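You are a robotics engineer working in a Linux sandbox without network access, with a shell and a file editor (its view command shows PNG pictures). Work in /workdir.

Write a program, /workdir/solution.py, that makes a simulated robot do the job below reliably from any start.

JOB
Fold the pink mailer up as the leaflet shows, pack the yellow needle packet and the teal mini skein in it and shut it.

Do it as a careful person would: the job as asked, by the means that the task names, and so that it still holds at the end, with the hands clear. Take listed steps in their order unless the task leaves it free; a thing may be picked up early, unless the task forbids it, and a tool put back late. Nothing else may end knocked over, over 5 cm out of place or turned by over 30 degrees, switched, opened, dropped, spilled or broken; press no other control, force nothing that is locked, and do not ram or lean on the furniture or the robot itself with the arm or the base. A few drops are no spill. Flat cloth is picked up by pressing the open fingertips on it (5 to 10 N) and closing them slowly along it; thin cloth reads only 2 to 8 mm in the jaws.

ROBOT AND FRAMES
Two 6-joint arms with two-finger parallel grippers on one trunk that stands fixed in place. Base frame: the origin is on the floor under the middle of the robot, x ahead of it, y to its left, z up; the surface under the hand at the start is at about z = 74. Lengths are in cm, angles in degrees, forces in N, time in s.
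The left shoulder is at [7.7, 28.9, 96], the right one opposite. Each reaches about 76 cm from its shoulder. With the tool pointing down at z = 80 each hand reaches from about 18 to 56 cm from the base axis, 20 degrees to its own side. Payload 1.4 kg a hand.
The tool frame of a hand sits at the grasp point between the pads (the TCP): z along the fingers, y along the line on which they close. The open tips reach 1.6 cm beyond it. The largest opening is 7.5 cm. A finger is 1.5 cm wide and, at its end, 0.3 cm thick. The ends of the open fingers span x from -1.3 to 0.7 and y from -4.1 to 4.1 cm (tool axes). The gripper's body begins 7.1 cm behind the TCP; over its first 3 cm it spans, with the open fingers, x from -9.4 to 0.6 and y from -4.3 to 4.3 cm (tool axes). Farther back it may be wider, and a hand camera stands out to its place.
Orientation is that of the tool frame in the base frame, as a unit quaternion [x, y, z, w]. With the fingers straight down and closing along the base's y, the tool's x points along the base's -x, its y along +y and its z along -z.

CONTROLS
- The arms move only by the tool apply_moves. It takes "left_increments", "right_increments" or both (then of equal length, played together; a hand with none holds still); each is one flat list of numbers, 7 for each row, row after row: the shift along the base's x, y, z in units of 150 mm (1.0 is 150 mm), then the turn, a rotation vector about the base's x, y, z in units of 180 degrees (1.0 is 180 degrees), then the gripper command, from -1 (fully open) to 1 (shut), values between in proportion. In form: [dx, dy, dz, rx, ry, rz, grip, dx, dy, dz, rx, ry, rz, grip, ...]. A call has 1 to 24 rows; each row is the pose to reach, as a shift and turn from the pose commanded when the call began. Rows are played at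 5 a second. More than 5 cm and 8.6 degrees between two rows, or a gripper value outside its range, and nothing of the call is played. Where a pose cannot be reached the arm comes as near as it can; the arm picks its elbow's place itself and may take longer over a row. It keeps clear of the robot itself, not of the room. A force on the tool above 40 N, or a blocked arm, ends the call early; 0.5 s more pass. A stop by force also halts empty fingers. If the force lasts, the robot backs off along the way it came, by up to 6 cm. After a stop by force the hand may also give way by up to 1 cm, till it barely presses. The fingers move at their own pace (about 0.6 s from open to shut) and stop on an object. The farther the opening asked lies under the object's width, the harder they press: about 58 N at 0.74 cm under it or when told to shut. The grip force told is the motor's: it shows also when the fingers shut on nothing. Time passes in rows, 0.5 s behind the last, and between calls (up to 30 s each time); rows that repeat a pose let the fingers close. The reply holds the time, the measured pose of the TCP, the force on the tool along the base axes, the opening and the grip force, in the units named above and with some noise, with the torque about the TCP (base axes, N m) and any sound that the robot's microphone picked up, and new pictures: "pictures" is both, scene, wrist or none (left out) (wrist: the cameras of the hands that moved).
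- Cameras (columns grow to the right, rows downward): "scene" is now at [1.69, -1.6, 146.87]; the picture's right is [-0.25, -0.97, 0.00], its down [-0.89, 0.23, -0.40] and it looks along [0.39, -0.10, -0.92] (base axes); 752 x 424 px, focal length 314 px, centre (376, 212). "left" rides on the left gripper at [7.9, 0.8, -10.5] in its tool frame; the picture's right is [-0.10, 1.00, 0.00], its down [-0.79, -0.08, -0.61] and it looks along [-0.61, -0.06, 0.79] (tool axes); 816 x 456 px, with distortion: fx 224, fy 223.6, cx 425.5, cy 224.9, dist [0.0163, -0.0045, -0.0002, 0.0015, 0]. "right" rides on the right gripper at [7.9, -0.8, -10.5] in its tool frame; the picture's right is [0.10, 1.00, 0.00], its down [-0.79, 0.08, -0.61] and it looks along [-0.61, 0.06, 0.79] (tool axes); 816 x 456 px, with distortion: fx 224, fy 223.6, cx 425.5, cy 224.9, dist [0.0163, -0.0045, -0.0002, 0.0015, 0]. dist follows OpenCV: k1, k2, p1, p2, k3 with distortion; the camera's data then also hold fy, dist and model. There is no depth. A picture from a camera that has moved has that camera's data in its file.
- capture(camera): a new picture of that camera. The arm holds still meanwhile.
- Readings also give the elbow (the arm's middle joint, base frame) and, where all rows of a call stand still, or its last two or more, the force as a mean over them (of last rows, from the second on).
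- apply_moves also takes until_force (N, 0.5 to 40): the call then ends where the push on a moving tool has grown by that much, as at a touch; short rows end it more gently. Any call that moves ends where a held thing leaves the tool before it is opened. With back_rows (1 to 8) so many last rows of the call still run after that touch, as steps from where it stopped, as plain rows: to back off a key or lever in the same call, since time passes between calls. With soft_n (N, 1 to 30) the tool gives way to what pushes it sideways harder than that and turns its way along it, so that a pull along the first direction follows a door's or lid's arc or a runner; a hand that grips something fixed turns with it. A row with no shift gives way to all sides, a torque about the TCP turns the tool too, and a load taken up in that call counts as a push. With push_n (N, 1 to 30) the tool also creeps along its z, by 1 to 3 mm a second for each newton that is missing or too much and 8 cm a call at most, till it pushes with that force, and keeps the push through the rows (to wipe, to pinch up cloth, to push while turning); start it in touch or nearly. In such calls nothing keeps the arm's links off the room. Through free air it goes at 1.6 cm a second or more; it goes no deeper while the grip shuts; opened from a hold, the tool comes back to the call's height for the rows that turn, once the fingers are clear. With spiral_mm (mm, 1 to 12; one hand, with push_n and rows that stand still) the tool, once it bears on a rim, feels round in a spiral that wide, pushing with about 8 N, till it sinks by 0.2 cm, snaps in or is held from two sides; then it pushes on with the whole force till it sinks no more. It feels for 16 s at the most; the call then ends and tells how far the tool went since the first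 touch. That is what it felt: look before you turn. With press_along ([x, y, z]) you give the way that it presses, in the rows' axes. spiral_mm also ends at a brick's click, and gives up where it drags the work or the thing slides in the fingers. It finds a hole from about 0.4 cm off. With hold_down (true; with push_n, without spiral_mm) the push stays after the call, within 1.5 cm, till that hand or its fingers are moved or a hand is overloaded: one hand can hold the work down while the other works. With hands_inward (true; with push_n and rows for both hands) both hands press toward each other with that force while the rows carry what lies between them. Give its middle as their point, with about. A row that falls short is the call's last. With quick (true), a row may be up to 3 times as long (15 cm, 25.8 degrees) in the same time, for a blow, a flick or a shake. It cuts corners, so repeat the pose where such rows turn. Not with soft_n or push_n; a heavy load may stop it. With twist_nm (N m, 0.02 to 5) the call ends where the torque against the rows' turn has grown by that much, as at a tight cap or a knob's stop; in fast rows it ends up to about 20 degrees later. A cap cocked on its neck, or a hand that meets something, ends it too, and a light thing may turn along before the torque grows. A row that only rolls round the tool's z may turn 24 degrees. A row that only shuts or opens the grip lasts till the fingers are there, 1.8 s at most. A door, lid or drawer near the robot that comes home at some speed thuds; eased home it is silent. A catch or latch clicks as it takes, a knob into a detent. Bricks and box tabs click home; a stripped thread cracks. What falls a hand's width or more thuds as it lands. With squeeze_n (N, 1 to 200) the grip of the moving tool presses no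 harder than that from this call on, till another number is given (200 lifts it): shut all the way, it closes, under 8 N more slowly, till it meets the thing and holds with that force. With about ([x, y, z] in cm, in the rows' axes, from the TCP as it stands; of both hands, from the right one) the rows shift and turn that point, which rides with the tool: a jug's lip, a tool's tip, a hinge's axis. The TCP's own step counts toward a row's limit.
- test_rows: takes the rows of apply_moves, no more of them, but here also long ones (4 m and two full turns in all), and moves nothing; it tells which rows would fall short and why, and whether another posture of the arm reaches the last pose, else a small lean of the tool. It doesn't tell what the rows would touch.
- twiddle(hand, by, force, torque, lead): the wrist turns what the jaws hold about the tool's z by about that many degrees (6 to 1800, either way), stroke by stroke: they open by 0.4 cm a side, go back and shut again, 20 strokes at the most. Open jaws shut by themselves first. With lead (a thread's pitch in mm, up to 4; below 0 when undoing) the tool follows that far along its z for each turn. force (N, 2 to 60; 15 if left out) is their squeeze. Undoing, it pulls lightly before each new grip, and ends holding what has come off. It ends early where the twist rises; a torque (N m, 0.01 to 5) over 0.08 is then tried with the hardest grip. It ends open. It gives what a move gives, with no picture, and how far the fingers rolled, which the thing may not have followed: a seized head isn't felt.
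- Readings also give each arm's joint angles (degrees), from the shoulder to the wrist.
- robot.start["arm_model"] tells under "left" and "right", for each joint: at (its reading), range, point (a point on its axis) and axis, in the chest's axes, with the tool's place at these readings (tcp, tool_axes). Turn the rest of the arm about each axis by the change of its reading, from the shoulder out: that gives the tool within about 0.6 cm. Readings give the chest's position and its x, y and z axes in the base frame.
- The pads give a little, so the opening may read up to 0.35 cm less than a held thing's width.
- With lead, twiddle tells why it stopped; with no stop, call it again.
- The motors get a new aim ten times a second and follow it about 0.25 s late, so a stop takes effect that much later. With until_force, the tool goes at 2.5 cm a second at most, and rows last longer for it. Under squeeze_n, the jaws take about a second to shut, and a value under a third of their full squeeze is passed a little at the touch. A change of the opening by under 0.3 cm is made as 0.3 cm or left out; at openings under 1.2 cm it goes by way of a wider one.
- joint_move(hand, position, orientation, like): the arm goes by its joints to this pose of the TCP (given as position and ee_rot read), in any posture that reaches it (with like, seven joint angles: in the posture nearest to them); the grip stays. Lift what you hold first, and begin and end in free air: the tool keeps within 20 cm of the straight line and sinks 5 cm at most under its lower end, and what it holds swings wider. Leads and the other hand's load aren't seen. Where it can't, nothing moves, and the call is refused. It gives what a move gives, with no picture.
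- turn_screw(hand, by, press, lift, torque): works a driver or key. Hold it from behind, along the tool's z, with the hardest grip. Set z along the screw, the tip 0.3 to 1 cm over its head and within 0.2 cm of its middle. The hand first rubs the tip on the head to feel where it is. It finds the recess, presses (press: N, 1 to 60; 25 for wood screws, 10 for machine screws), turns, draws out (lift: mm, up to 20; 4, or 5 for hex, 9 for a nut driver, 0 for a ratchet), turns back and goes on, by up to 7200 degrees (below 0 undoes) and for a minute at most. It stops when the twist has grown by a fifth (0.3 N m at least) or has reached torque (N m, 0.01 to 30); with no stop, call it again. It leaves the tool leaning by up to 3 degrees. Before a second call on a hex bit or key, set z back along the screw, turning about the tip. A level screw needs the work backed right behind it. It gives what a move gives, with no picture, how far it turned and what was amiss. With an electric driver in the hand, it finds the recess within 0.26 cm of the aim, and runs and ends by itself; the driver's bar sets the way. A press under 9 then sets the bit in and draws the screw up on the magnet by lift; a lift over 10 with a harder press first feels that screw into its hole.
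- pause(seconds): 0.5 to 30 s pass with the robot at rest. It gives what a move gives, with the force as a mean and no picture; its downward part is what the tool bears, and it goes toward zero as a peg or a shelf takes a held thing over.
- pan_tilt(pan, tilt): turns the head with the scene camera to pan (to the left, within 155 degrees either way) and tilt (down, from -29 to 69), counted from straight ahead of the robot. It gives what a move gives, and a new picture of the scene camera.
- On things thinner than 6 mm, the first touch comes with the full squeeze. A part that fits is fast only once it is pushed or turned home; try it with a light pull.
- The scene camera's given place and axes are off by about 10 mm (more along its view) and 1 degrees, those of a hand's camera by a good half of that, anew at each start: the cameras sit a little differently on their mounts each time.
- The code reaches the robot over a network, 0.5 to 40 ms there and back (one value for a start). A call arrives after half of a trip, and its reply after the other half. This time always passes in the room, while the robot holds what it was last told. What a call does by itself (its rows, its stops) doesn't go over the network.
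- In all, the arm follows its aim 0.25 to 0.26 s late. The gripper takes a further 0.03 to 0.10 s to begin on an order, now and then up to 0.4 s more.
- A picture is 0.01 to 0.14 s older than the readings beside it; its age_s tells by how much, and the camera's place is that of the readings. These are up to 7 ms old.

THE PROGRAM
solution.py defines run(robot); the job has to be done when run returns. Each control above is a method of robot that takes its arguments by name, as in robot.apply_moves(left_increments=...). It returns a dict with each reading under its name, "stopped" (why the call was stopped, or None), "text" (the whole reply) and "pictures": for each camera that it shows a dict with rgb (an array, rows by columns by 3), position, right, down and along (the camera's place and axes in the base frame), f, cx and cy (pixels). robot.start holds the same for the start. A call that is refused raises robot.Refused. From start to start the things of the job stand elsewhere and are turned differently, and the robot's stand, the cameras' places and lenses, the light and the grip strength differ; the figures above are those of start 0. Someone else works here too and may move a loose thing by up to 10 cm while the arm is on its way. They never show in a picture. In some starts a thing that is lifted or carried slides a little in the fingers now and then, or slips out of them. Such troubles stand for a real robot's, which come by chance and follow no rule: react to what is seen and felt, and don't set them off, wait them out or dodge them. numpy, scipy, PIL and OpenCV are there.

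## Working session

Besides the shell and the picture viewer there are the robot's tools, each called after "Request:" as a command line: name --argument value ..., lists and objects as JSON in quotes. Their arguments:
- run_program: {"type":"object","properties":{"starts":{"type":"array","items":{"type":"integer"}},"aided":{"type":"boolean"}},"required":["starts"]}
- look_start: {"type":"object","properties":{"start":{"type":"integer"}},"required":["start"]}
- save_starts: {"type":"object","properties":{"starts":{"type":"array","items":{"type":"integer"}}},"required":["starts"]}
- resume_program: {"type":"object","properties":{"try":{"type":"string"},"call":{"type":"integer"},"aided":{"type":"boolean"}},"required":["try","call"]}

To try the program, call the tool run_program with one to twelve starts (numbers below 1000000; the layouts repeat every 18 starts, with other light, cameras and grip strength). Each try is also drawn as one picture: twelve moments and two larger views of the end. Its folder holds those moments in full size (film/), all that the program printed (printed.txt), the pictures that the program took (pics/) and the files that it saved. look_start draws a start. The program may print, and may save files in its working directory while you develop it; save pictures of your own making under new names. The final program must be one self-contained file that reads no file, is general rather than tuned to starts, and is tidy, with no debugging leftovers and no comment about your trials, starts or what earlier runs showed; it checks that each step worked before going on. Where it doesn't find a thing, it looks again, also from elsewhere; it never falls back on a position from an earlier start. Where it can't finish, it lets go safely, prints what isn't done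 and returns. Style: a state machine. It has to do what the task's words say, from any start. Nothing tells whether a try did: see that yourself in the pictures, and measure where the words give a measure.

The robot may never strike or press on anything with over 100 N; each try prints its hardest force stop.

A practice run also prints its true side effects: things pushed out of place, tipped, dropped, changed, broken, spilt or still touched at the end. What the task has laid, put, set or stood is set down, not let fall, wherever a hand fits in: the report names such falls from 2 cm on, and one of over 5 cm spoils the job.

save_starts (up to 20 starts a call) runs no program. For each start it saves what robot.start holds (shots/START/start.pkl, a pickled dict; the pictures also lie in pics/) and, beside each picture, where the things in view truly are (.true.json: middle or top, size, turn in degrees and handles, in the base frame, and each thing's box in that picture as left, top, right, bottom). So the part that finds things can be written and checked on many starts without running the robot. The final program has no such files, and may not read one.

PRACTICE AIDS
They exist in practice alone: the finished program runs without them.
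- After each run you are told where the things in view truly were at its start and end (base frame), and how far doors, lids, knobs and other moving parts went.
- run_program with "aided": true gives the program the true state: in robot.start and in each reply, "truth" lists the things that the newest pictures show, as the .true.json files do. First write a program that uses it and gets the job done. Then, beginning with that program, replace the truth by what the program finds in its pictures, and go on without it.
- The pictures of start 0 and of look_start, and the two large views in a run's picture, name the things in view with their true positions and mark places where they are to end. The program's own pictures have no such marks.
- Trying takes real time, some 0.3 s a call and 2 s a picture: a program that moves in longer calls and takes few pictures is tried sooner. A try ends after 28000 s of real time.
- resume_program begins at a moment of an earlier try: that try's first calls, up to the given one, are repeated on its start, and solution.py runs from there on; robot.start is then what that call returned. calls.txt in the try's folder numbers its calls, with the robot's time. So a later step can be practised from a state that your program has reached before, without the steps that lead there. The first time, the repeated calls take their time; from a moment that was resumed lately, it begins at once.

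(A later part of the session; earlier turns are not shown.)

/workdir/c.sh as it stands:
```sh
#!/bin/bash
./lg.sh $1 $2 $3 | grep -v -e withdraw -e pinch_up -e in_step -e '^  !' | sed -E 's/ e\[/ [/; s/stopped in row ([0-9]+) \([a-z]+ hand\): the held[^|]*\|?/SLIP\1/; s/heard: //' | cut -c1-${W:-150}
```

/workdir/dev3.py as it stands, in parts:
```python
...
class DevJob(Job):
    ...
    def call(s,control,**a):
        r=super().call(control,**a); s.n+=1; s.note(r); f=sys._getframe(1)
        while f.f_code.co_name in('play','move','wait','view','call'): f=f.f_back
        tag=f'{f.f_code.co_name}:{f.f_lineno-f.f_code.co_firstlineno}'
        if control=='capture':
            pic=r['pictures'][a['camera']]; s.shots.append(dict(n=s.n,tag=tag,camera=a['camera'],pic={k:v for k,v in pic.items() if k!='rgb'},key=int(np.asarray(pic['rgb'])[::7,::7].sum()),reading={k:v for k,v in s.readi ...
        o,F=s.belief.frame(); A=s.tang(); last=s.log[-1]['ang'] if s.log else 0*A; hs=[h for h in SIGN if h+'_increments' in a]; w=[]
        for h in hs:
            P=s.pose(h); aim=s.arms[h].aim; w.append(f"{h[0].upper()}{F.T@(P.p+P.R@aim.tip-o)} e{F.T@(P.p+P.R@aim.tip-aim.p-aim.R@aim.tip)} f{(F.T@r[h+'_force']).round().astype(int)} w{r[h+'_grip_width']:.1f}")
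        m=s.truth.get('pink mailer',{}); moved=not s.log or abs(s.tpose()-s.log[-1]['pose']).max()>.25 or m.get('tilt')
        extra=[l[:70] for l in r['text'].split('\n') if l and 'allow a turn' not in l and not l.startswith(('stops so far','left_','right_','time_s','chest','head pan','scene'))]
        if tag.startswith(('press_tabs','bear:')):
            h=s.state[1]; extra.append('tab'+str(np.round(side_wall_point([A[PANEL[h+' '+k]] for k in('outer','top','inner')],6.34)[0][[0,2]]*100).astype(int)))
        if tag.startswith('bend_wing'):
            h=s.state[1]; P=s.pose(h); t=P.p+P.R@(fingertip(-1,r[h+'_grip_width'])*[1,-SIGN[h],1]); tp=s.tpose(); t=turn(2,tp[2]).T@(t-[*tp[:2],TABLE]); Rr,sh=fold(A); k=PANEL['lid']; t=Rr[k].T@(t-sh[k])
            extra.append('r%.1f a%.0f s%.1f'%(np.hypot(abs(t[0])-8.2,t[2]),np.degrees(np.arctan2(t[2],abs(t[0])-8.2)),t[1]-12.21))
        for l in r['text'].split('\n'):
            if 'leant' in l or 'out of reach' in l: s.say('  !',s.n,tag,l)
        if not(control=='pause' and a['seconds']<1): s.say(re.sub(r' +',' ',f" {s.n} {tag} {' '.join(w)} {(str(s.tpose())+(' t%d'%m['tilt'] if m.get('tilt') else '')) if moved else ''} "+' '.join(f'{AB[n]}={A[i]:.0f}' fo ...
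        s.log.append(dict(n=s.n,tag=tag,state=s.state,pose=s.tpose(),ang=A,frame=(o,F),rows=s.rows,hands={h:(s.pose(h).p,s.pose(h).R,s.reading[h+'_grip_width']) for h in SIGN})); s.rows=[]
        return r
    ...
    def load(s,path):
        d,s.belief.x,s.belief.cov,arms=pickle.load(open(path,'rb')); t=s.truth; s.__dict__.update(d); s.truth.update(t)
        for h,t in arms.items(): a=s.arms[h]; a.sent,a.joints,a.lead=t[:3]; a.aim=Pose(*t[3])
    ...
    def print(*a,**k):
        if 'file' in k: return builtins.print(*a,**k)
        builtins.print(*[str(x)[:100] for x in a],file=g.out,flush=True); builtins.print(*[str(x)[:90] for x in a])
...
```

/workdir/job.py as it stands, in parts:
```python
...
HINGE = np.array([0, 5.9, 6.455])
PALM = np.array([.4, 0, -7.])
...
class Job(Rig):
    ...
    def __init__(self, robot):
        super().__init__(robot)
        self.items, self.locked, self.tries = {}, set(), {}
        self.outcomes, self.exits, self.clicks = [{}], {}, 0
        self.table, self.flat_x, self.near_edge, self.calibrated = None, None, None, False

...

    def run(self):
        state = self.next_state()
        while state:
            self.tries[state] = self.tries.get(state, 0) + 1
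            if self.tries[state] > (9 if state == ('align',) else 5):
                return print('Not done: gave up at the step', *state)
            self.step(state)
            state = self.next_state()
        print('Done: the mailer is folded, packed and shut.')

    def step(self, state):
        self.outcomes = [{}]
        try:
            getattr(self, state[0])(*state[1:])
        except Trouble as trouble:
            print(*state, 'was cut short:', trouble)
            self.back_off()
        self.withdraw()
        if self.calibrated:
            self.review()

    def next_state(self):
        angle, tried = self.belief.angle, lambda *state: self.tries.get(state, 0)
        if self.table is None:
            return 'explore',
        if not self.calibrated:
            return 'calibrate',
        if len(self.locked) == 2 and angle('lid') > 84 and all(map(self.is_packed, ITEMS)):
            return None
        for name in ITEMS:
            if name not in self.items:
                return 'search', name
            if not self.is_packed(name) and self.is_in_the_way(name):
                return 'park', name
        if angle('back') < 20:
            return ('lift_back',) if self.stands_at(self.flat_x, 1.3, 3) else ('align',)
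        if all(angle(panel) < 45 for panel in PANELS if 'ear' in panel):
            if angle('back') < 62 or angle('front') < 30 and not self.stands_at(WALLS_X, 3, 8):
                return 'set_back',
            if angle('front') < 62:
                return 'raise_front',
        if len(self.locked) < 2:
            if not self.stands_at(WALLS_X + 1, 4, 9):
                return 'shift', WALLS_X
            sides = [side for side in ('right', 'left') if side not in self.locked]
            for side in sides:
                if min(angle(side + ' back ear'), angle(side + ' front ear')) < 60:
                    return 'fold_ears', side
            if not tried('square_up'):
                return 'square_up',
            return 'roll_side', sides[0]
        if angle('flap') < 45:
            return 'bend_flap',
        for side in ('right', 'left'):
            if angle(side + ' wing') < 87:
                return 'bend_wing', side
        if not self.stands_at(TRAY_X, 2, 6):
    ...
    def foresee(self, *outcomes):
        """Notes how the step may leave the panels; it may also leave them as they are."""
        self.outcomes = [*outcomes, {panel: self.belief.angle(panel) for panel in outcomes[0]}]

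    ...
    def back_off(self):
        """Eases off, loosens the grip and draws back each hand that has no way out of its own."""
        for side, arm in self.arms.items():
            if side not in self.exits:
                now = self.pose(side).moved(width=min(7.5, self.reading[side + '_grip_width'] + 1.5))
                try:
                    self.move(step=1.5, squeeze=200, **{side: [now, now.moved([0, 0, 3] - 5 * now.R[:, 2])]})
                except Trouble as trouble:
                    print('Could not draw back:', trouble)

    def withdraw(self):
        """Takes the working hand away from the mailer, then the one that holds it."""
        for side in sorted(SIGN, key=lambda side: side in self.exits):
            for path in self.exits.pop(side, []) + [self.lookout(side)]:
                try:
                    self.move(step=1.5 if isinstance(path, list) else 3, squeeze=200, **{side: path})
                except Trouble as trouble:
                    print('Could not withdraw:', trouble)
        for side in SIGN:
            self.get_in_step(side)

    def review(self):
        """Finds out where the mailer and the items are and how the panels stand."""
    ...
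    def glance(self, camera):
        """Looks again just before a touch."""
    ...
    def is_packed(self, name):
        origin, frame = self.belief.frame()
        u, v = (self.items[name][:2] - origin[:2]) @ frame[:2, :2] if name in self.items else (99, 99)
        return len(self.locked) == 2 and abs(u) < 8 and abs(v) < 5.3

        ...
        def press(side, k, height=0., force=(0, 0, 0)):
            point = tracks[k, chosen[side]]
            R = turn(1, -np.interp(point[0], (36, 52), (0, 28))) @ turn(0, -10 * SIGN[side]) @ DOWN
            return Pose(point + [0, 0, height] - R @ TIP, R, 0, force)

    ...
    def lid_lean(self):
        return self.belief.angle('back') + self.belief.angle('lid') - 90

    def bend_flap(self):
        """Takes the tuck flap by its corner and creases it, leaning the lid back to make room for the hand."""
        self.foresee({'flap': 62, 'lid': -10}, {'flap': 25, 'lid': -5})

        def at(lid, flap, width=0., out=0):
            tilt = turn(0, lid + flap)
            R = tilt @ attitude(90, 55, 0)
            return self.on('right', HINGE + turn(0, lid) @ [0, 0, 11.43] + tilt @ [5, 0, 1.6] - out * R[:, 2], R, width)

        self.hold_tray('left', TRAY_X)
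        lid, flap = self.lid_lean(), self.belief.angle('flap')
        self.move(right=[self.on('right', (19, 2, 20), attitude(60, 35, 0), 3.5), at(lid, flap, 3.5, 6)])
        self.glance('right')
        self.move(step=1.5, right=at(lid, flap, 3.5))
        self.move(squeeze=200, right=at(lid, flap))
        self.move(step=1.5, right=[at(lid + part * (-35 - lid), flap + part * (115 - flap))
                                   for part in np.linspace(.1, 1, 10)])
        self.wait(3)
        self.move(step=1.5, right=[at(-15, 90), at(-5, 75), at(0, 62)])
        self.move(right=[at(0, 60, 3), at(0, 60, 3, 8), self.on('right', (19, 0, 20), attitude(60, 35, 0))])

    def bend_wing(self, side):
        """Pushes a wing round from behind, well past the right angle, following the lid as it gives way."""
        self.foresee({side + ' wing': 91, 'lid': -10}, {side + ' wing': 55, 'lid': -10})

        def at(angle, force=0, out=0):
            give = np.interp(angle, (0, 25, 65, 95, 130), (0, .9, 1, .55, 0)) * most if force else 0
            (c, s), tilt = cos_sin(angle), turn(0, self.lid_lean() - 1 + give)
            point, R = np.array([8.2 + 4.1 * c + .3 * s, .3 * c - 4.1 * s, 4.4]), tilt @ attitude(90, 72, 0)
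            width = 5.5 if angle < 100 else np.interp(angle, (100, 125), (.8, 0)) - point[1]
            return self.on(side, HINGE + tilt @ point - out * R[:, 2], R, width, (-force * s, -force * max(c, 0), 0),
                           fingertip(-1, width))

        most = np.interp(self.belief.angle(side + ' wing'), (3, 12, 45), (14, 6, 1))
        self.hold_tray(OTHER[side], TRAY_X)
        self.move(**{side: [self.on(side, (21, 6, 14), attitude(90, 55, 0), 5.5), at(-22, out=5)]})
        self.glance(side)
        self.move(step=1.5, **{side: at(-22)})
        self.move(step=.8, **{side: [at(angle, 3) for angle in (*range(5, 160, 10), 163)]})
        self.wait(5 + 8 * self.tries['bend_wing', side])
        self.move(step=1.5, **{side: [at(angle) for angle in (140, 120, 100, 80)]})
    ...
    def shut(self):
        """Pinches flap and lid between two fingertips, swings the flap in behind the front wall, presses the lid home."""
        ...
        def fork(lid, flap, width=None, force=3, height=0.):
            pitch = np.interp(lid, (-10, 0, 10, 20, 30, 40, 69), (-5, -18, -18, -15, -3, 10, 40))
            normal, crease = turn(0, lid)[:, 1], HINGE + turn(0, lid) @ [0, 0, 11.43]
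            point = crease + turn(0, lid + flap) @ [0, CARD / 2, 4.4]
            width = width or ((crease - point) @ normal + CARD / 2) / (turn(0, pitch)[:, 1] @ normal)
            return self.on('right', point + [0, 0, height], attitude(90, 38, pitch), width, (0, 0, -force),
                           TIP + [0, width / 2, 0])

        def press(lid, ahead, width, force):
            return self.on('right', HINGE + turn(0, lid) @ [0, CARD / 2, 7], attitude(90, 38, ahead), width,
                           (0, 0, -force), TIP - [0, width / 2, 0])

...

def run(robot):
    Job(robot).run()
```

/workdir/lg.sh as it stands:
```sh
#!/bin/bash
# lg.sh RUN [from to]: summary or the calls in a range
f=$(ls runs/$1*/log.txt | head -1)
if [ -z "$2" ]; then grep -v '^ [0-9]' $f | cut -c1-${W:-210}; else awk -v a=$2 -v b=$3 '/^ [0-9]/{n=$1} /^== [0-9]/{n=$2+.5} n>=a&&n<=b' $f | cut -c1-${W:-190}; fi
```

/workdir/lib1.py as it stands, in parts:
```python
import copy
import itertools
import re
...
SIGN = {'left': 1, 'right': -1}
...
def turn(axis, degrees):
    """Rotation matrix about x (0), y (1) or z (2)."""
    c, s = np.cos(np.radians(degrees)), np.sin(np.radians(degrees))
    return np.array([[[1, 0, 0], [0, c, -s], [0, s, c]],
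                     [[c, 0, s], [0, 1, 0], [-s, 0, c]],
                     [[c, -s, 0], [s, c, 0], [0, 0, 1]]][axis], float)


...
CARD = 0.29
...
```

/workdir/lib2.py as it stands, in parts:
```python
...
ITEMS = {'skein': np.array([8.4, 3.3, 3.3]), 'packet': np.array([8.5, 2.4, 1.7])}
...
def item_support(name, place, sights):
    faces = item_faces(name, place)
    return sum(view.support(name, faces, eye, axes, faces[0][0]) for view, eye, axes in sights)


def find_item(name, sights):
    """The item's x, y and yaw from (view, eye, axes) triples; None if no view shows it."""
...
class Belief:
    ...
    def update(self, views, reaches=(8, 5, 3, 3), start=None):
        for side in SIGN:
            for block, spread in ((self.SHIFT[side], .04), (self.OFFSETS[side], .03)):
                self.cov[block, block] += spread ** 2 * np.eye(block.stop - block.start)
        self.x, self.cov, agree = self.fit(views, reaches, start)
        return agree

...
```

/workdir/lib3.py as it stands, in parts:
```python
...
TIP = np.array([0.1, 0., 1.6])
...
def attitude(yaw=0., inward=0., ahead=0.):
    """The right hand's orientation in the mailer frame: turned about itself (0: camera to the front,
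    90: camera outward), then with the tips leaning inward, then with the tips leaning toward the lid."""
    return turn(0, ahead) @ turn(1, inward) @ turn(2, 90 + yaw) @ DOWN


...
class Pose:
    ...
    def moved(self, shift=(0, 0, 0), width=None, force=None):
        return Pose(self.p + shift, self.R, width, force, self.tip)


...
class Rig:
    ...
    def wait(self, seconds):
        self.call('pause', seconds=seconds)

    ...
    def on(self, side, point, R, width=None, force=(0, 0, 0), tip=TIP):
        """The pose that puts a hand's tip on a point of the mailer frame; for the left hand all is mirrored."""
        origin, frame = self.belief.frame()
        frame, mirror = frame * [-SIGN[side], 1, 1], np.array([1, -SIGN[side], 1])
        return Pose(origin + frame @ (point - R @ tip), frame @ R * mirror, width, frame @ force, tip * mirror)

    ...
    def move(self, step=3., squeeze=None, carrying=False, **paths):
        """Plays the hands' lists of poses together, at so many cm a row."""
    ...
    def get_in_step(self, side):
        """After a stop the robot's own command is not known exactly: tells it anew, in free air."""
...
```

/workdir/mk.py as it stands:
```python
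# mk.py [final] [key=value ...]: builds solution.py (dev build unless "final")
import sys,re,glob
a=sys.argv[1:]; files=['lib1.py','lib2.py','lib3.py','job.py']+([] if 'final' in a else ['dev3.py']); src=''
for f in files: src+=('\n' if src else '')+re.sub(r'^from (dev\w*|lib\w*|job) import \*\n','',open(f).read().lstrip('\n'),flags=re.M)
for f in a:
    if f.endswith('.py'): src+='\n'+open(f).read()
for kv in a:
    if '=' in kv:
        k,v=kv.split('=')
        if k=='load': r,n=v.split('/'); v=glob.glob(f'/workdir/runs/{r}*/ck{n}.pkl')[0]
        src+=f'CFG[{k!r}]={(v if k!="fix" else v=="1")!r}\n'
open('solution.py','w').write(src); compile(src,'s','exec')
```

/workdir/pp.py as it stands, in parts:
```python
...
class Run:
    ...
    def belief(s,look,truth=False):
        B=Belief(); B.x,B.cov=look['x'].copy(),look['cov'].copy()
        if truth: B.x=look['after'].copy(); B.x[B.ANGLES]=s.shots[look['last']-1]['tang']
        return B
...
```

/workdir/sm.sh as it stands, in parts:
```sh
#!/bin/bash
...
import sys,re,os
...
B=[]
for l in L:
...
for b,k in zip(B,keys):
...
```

```bash
cd /workdir; python3 - <<'E'
s=open('job.py').read()
old=s[s.index("    def run(self):"):s.index("    def next_state")]
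new='''    def run(self):
        state = self.next_state()
        while state and self.tries[state] < (9 if state == ('align',) else 5):
            self.tries[state] += 1
            self.step(state)
            state = self.next_state()
        if state:
            undone = ['folding the mailer'] * (len(self.locked) < 2 or state[0].startswith('bend'))
            undone += [f'packing the {name}' for name in ITEMS if not self.is_packed(name)] + ['shutting the lid']
            print('Gave up at the step', *state, '- not done:', ', '.join(undone))
        else:
            print('Done: the mailer is folded, packed and shut.')

    def step(self, state):
        self.outcomes = [{}]
        if not self.attempt(getattr(self, state[0]), *state[1:]):
            self.back_off()
        self.withdraw()
        if self.calibrated:
            self.attempt(self.review)

    @staticmethod
    def attempt(action, *arguments, **named):
        """Does something that may go wrong; tells whether it ran through."""
        try:
            action(*arguments, **named)
        except (Trouble, ValueError, cv2.error) as trouble:
            print(action.__name__, *arguments, 'was cut short:', trouble)
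            return False
        return True

'''
s=s.replace(old,new)
s=s.replace("self.items, self.locked, self.tries = {}, set(), {}","self.items, self.locked, self.tries = {}, set(), collections.Counter()")
s=s.replace("""        angle, tried = self.belief.angle, lambda *state: self.tries.get(state, 0)
""","""        angle = self.belief.angle
""")
s=s.replace("if not tried('square_up'):","if not self.tries['square_up',]:")
s=s.replace("""        if len(self.locked) == 2 and angle('lid') > 84 and all(map(self.is_packed, ITEMS)):
            return None
""","""        if self.tries['shut',] and angle('lid') > 25:
            return None if angle('lid') > 83 else ('press_lid',) if angle('lid') > 64 else ('shut',)
""")
s=s.replace("""                try:
                    self.move(step=1.5, squeeze=200, **{side: [now, now.moved([0, 0, 3] - 5 * now.R[:, 2])]})
                except Trouble as trouble:
                    print('Could not draw back:', trouble)
""","""                self.attempt(self.move, step=1.5, squeeze=200, **{side: [now, now.moved([0, 0, 3] - 5 * now.R[:, 2])]})
""")
s=s.replace("""                try:
                    self.move(step=1.5 if isinstance(path, list) else 3, squeeze=200, **{side: path})
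                except Trouble as trouble:
                    print('Could not withdraw:', trouble)
        for side in SIGN:
            self.get_in_step(side)
""","""                self.attempt(self.move, step=1.5 if isinstance(path, list) else 3, squeeze=200, **{side: path})
        for side in SIGN:
            self.attempt(self.get_in_step, side)
""")
s=s.replace("""        for name in ITEMS:
            place, known = find_item(name, sights), self.items.get(name)
            if place is not None and (known is None or
                                      item_support(name, place, sights) > item_support(name, known, sights) + 6):
                self.items[name] = place
""","""        for name in () if self.tries['shut',] else ITEMS:
            place = find_item(name, sights)
            to_beat = item_support(name, self.items[name], sights) + 6 if name in self.items else 0
            if place is not None and item_support(name, place, sights) > max(to_beat, 0):
                self.items[name] = place
""")
old=s[s.index("        def press(lid, ahead, width, force):"):s.index("def run(robot)")]
new='''        lid, flap = self.lid_lean(), self.belief.angle('flap')
        self.move(right=[self.on('right', (14, 2, 24), attitude(70, 30, 0), 7), fork(lid, flap, 7, 0, 2.5)])
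        self.glance('right')
        self.move(step=.6, right=[fork(lid, flap, 7, 0), fork(lid + 3, (flap + 98) / 2, 7, 2), fork(lid + 7, 98, 7)])
        self.move(step=.6, right=[fork(lid + 10, 102)] + [
            fork(angle, np.interp(angle, (10, 20, 40, 50), (104, 108, 118, 120)))
            for angle in (10, 20, 30, 40, 50, 58, 64, 69) if angle > lid + 14])
        self.push_lid_home([self.on_lid(69, 22, 5.2, 3), self.on_lid(71, 8, 7.5, 4)])

    def press_lid(self):
        """Presses down a lid whose flap is already behind the front wall."""
        self.foresee({'lid': 91, 'flap': 88})
        above = self.on_lid(self.lid_lean(), 5, 7.5, 0)
        self.move(right=[self.on('right', (14, 0, 18), attitude(70, 30, 0), 7.5), above.moved((0, 0, 3))])
        self.glance('right')
        self.push_lid_home([above])

    def on_lid(self, lid, ahead, width, force):
        """The pose in which the rear fingertip presses on the lid at this angle."""
        return self.on('right', HINGE + turn(0, lid) @ [0, CARD / 2, 7], attitude(90, 38, ahead), width,
                       (0, 0, -force), TIP - [0, width / 2, 0])

    def push_lid_home(self, lead_in):
        force = 5 + 3 * self.tries['press_lid',]
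        self.move(step=.6, right=lead_in + [self.on_lid(lid, 5, 7.5, force) for lid in (78, 88)])
        self.wait(12)
        self.move(step=1, right=self.on_lid(90, 5, 7.5, 0).moved((0, 0, 5)))


'''
s=s.replace(old,new)
open('job.py','w').write(s)
s=open('lib1.py').read()
s=s.replace("import copy\n","import collections\nimport copy\n"); open('lib1.py','w').write(s)
s=open('dev3.py').read()
s=s.replace("s.__dict__.update(d); s.truth.update(t)","s.__dict__.update(d); s.truth.update(t); s.tries=collections.Counter(s.tries)")
s=s.replace("in('play','move','wait','view','call')","in('play','move','wait','view','call','attempt')")
open('dev3.py','w').write(s)
E
python3 dry.py 0 10 2>&1 | tail -5 | cut -c1-250
cat > exp/sab1.py <<'E'
_pt=DevJob.press_tabs
def press_tabs(s,side):
    if s.tries['roll_side',side]==1:
        def palm(width,height=0.): return s.on(side,(min(9.65-width/2,9),-3.3,7.3+height),attitude(0,0,48),tip=PALM).moved(width=width)
        s.move(step=1,squeeze=200,**{side:palm(3.7,.6)})
        if side=='right':
            s.move(step=.4,**{side:palm(0,.3)}); s.wait(20); s.move(step=1,squeeze=200,**{side:[palm(1.5,.3),palm(2.6,1)]})
        s.move(**{side:palm(2.6,7)})
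    else: _pt(s,side)
DevJob.press_tabs=press_tabs
E
python3 mk.py exp/sab1.py fix=0 tries=3 until=bend_flap load=083_start35/237
```

```text
Done: the mailer is folded, packed and shut.
   ['park skein', 'park packet', 'align']
start 10 {'mailer': [44.5, 8.6, -55.0], 'packet': [67.4, -16.7, 169.0], 'skein': [62.2, 34.1, -27.0]}
Done: the mailer is folded, packed and shut.
   ['park skein', 'park packet', 'align']
```

Request:
resume_program --try "083_start35" --call 237 --aided true

```text
start 35: the program ran to its end; ended at 700 s after 92 calls; force stops 2, the hardest at 42 N; side effects: none; picture: runs/084_start35/film.png
truly, at the start (base frame, cm): pink mailer middle [39.5, 3.2, 74.1], turned -134.0 degrees; yellow needle packet middle [32.9, -31.3, 74.8], turned -143.0 degrees; pink mailer inside top [39.8, 2.9, 74.3], turned -134.0 degrees; teal mini skein middle [43.0, 35.7, 75.7], turned -33.0 degrees; pink mailer right wall top middle [28.4, -8.4, 74.1], turned to 0.0 degrees (shut 90.0, open 0.0); pink mailer right inner wall middle [26.1, -10.8, 74.1], turned to 0.0 degrees (shut 90.0, open 0.0); pink mailer right outer wall middle [30.8, -5.9, 74.1], turned to -0.0 degrees (shut 90.0, open 0.0); pink mailer right front ear middle [25.0, 1.0, 74.1], turned to -0.0 degrees (shut 90.0, open 0.0); pink mailer front wall middle [33.0, 9.4, 74.1], turned to 0.0 degrees (shut 90.0, open 0.0); pink mailer right back ear middle [37.9, -11.4, 74.1], turned to 0.0 degrees (shut 90.0, open 0.0); pink mailer left front ear middle [41.1, 17.7, 74.1], turned to -0.0 degrees (shut 90.0, open 0.0); pink mailer left outer wall middle [48.1, 12.2, 74.1], turned to -0.0 degrees (shut 90.0, open 0.0); pink mailer back wall middle [46.0, -3.1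, 74.1], turned to -0.0 degrees (shut 90.0, open 0.0); pink mailer left wall top middle [50.6, 14.7, 74.1], turned to 0.0 degrees (shut 90.0, open 0.0); pink mailer right lid wing middle [45.2, -16.9, 74.1], turned to 0.0 degrees (shut 90.0, open 0.0); pink mailer left inner wall middle [52.9, 17.2, 74.1], turned to 0.0 degrees (shut 90.0, open 0.0)
truly, at the end (base frame, cm): pink mailer middle [45.7, 1.3, 74.1], turned -83.0 degrees; yellow needle packet middle [32.9, -31.3, 74.8], turned -143.0 degrees; pink mailer inside top [46.1, 1.3, 74.3], turned -83.0 degrees; teal mini skein middle [36.1, 38.0, 75.7], turned 3.0 degrees; pink mailer right inner wall middle [47.2, -10.7, 82.1], turned to 70.6 degrees (shut 90.0, open 0.0); pink mailer right wall top middle [47.4, -12.3, 79.3], turned to 4.0 degrees (shut 90.0, open 0.0); pink mailer left lid wing middle [52.1, 12.6, 86.1], turned to 0.0 degrees (shut 90.0, open 0.0); pink mailer left inner wall middle [43.5, 20.5, 74.2], turned to -0.2 degrees (shut 90.0, open 0.0); pink mailer left front ear middle [40.9, 10.0, 77.5], turned to 84.6 degrees (shut 90.0, open 0.0); pink mailer right front ear middle [43.1, -8.3, 77.5], turned to 85.6 degrees (shut 90.0, open 0.0); pink mailer left wall top middle [43.9, 17.1, 74.2], turned to -0.1 degrees (shut 90.0, open 0.0); pink mailer right outer wall middle [47.1, -10.0, 76.6], turned to 49.8 degrees (shut 90.0, open 0.0); pink mailer left outer wall middle [44.3, 13.7, 74.2], turned to 0.5 degrees (shut 90.0, open 0.0); pink mailer left back ear middle [48.4, 11.0, 77.5], turned to 82.4 degrees (shut 90.0, open 0.0); pink mailer right lid wing middle [53.9, -8.3, 86.2], turned to 17.6 degrees (shut 90.0, open 0.0); pink mailer right back ear middle [50.6, -7.6, 77.5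], turned to 82.4 degrees (shut 90.0, open 0.0)
truly, parts that move: pink mailer right wall top turns from 90 (shut) to 0 (open) degrees: 0 at the start, -1.5 to 69.7 on the way, 4 at the end; pink mailer right inner wall turns from 90 (shut) to 0 (open) degrees: 0 at the start, 0 to 115.2 on the way, 70.6 at the end; pink mailer right outer wall turns from 90 (shut) to 0 (open) degrees: -0 at the start, -0.2 to 91.2 on the way, 49.8 at the end; pink mailer right front ear turns from 90 (shut) to 0 (open) degrees: -0 at the start, -3.3 to 144.2 on the way, 85.6 at the end; pink mailer front wall turns from 90 (shut) to 0 (open) degrees: 0 at the start, 0 to 136.2 on the way, 81.3 at the end; pink mailer right back ear turns from 90 (shut) to 0 (open) degrees: 0 at the start, -9.9 to 138.9 on the way, 82.4 at the end; pink mailer left front ear turns from 90 (shut) to 0 (open) degrees: -0 at the start, -3.3 to 142.7 on the way, 84.6 at the end; pink mailer left outer wall turns from 90 (shut) to 0 (open) degrees: -0 at the start, -0.1 to 0.7 on the way, 0.5 at the end
roll_side right was cut short: stopped in row 6 (right hand): the force on the tool passed its limit at 40 N (the reading
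roll_side right was cut short: stopped in row 6 (right hand): the force on the tool passed its limit at 42 N (the reading
```

```bash
cd /workdir; ALL=1 ./sm.sh 084; W=130 ./c.sh 084 256 330 | grep -v -E 'bear|hold_base|press_tabs:2[0-9] tab'
```

```text
#### runs/084_start35
237 roll_side right [44.5 0.8 -89. ] front=81 back=92 flap=-1 RFE=86 RBE=82 RW=17 LFE=85 LBE=83  BAD ~[0.7 -0.4 -0.4] RO=47/50 RT=70/38 RI=34/69
279 roll_side right [44.5 0.8 -88. ] front=81 back=82 RFE=86 RBE=82 RO=50 RT=38 RI=69 RW=17 LFE=85 LBE=82  BAD glance err[0.4 -0.5 -0.4] RO=48/50 RT=70/38 roll_side right was cut short: stopped in row 6 (right hand):  40 N (the re
304 roll_side right [45. 0.9 -86. ] front=81 back=82 RFE=86 RBE=82 RO=50 RT=21 RI=68 RW=17 LFE=85 LBE=82 roll_side right was cut short: stopped in row 6 (right hand):  42 N (the readings are from  BAD ~[0.7 -0.5 -0.4] RO=47/50 RT=
end 329 [45.7 1.3 -83. ] base=0 front=81 back=82 lid=-1 flap=-1 RFE=86 RBE=82 RO=50 RT=4 RI=71 RW=18 LFE=85 LBE=82 LO=0 LT=-0 LI=-0 LW=0 cpu=6
 257 roll_side:27 R[23.5 -0.3 4.3] [0.2 0.2 -0.5] f[-1 -2 1] w0.0 
 glance err[ 0.5 -0.6 0. ] 
 260 feel_table:2 R[23.8 -0.3 0. ] [0.5 0.2 -0.8] f[0 -4 3] w0.0 
 261 roll_side:30 R[20.3 -0.8 5. ] [-0.1 -0.3 -0.2] f[0 1 -2] w0.0 RO=12 RT=6 RI=24 
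 262 roll_side:31 R[9.5 -1. 8.8] [0.6 -0.5 -0.2] f[0 1 0] w7.5 back=81 RFE=88 RBE=88 RO=84 RI=22 
 263 roll_side:31 R[8.9 -1.2 8.6] [-0. -0.7 -0.5] f[1 0 -1] w7.5 RFE=89 RBE=89 RO=89 
 264 roll_side:34 R[6.3 -0.6 4.8] [0.1 -0.1 -0.3] f[-1 -1 4] w5.6 RFE=96 RBE=96 RO=91 RT=68 RI=65 
 265 roll_side:37 RFE=89 RBE=89 RO=88 RT=70 RI=71 
 266 roll_side:38 R[6.3 0.7 3. ] [-0.1 -0.5 -0.3] f[-1 -1 1] w3.7 RT=66 RI=87 
 267 press_tabs:3 R[7.8 -4. 7.5] [0. -0.7 -0.4] f[-1 -4 5] w3.7 RT=63 RI=90 tab[591 116]
 268 press_tabs:5 R[9. -3.9 7.5] [0. -0.6 -0.1] f[-1 -3 8] w0.9 RO=90 RT=65 RI=114 tab[866 40]
 269 press_tabs:5 [44.5 0.8 -88. ] tab[867 40]
 270 press_tabs:5 R[8.2 -3.4 8.2] [-0.2 -0.1 -0.1] f[-1 0 0] w2.6 RO=89 RT=57 RI=103 tab[659 92]
 271 press_tabs:6 R[8.1 -3. 14.3] [-0.2 0.3 -0. ] f[1 -1 -1] w2.6 front=81 RFE=86 RBE=83 RO=51 RT=38 RI=69 tab[742 805]
 BAD review err[ 0.7 -0.4 -0.4] RO=47/50 RT=70/38 RI=34/69
== 279 roll_side right [ 44.5   0.8 -88. ] front=81 back=82 RFE=86 RBE=82 RO=50 RT=38 RI=69 RW=17 LFE=85 LBE=82 t=600
 284 roll_side:27 R[23.6 -0.3 4.5] [0.3 0.2 -0.3] f[-1 -2 1] w0.0 
 BAD glance err[ 0.4 -0.5 -0.4] RO=48/50 RT=70/38
 287 feel_table:2 R[23.5 -0.5 0.1] [0.3 -0. -0.7] f[-1 -1 2] w0.0 
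 288 roll_side:30 R[20.1 -0.8 5.3] [-0.3 -0.3 0.2] f[1 2 -1] w0.0 
 289 roll_side:31 R[9.5 -1.1 8.9] [0.6 -0.6 -0.2] f[0 2 0] w7.5 
 290 roll_side:31 R[8.9 -1.1 8.6] [-0. -0.6 -0.4] f[1 0 0] w7.5 
 291 roll_side:34 R[6.2 -1.1 5. ] [0.1 -0.6 -0. ] f[4 -8 21] w6.2 RFE=104 RBE=101 RO=58 RT=9 RI=108 
 292 roll_side:37 
 293 roll_side:38 R[6.1 0. 4.2] [-0.3 -1.2 0.9] f[0 -2 6] w6.2 [45. 0.9 -86. ] front=92 back=91 RFE=137 RBE=133 RO=72 RT=6 RI=110
roll_side right was cut short: stopped in row 6 (right hand): the force on the tool passed its limit at 40 N (the readings are fro
 294 back_off:5 R[8.4 -2.7 11.2] [-0.1 0.1 0.1] f[0 1 0] w7.5 front=81 back=82 RFE=86 RBE=82 RO=50 RT=21 RI=68 
 review err[ 0.6 -0.5 -0.2] RT=42/21 RI=49/68
== 304 roll_side right [ 45.    0.9 -86. ] front=81 back=82 RFE=86 RBE=82 RO=50 RT=21 RI=68 RW=17 LFE=85 LBE=82 t=650
 309 roll_side:27 R[23.7 -0.1 4.3] [0.4 0.4 -0.5] f[-1 -1 0] w0.0 
 glance err[ 0.4 -0.6 -0.3] RT=42/21 RI=49/68
 312 feel_table:2 R[23.7 -0.2 0.1] [0.4 0.3 -0.7] f[-1 -1 0] w0.0 
 313 roll_side:30 R[20.1 -0.8 5.3] [-0.3 -0.3 0.2] f[1 2 -1] w0.0 
 314 roll_side:31 R[10. -1. 9.2] [1.1 -0.5 0.1] f[0 0 0] w7.5 
 315 roll_side:31 R[8.8 -1.2 8.8] [-0.1 -0.7 -0.3] f[1 1 0] w7.5 RO=52 RT=28 RI=70 
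 316 roll_side:34 R[4.9 -0.9 5.8] [-1.2 -0.4 0.7] f[1 -6 15] w5.9 front=88 back=87 RFE=127 RBE=122 RO=79 RT=16 RI=98 
 317 roll_side:37 front=89 RFE=126 RBE=121 
 318 roll_side:38 R[5. 0.1 5.5] [-1.4 -1.1 2.2] f[2 -1 6] w5.9 [45.8 1.4 -83. ] front=92 back=90 RFE=134 RBE=109 RO=84 RT=-2 RI=1
roll_side right was cut short: stopped in row 6 (right hand): the force on the tool passed its limit at 42 N (the readings are fro
 319 back_off:5 R[8.1 -3.1 11.5] [0.1 -0.5 -0.6] f[-1 1 1] w7.3 front=81 back=82 RFE=86 RBE=82 RO=50 RT=4 RI=71 
 BAD review err[ 0.7 -0.5 -0.4] RO=47/50 RT=29/4 RI=48/71
== end 329 [ 45.7   1.3 -83. ] base=0 front=81 back=82 lid=-1 flap=-1 RFE=86 RBE=82 RO=50 RT=4 RI=71 RW=18 LFE=85 LBE=82 LO=0 LT=-
```

```bash
cd /workdir && ls && wc -l lib1.py lib2.py lib3.py job.py dev3.py mk.py && cat mk.py
```

```text
V.pkl
__pycache__
c.sh
cap.py
crop.py
d.sh
dev.py
dev2.py
dev3.py
dry.py
dry2.py
exp
film.pkl
fit1.pkl
geo.py
hand.py
job.py
lg.sh
lib1.py
lib2.py
lib3.py
mk.py
mont.py
old
opt.py
pics
pp.py
pr.sh
runs
shots
show.py
sm.sh
solution.py
start0
t1.py
t2.py
t3.py
t4.py
t5.py
t6.py
t7.py
t8.py
t9.py
t_item.py
tab.py
top.py
v
x.sh
  197 lib1.py
  445 lib2.py
  206 lib3.py
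  787 job.py
   90 dev3.py
   12 mk.py
 1737 total
# mk.py [final] [key=value ...]: builds solution.py (dev build unless "final")
import sys,re,glob
a=sys.argv[1:]; files=['lib1.py','lib2.py','lib3.py','job.py']+([] if 'final' in a else ['dev3.py']); src=''
for f in files: src+=('\n' if src else '')+re.sub(r'^from (dev\w*|lib\w*|job) import \*\n','',open(f).read().lstrip('\n'),flags=re.M)
for f in a:
    if f.endswith('.py'): src+='\n'+open(f).read()
for kv in a:
    if '=' in kv:
        k,v=kv.split('=')
        if k=='load': r,n=v.split('/'); v=glob.glob(f'/workdir/runs/{r}*/ck{n}.pkl')[0]
        src+=f'CFG[{k!r}]={(v if k!="fix" else v=="1")!r}\n'
open('solution.py','w').write(src); compile(src,'s','exec')
```

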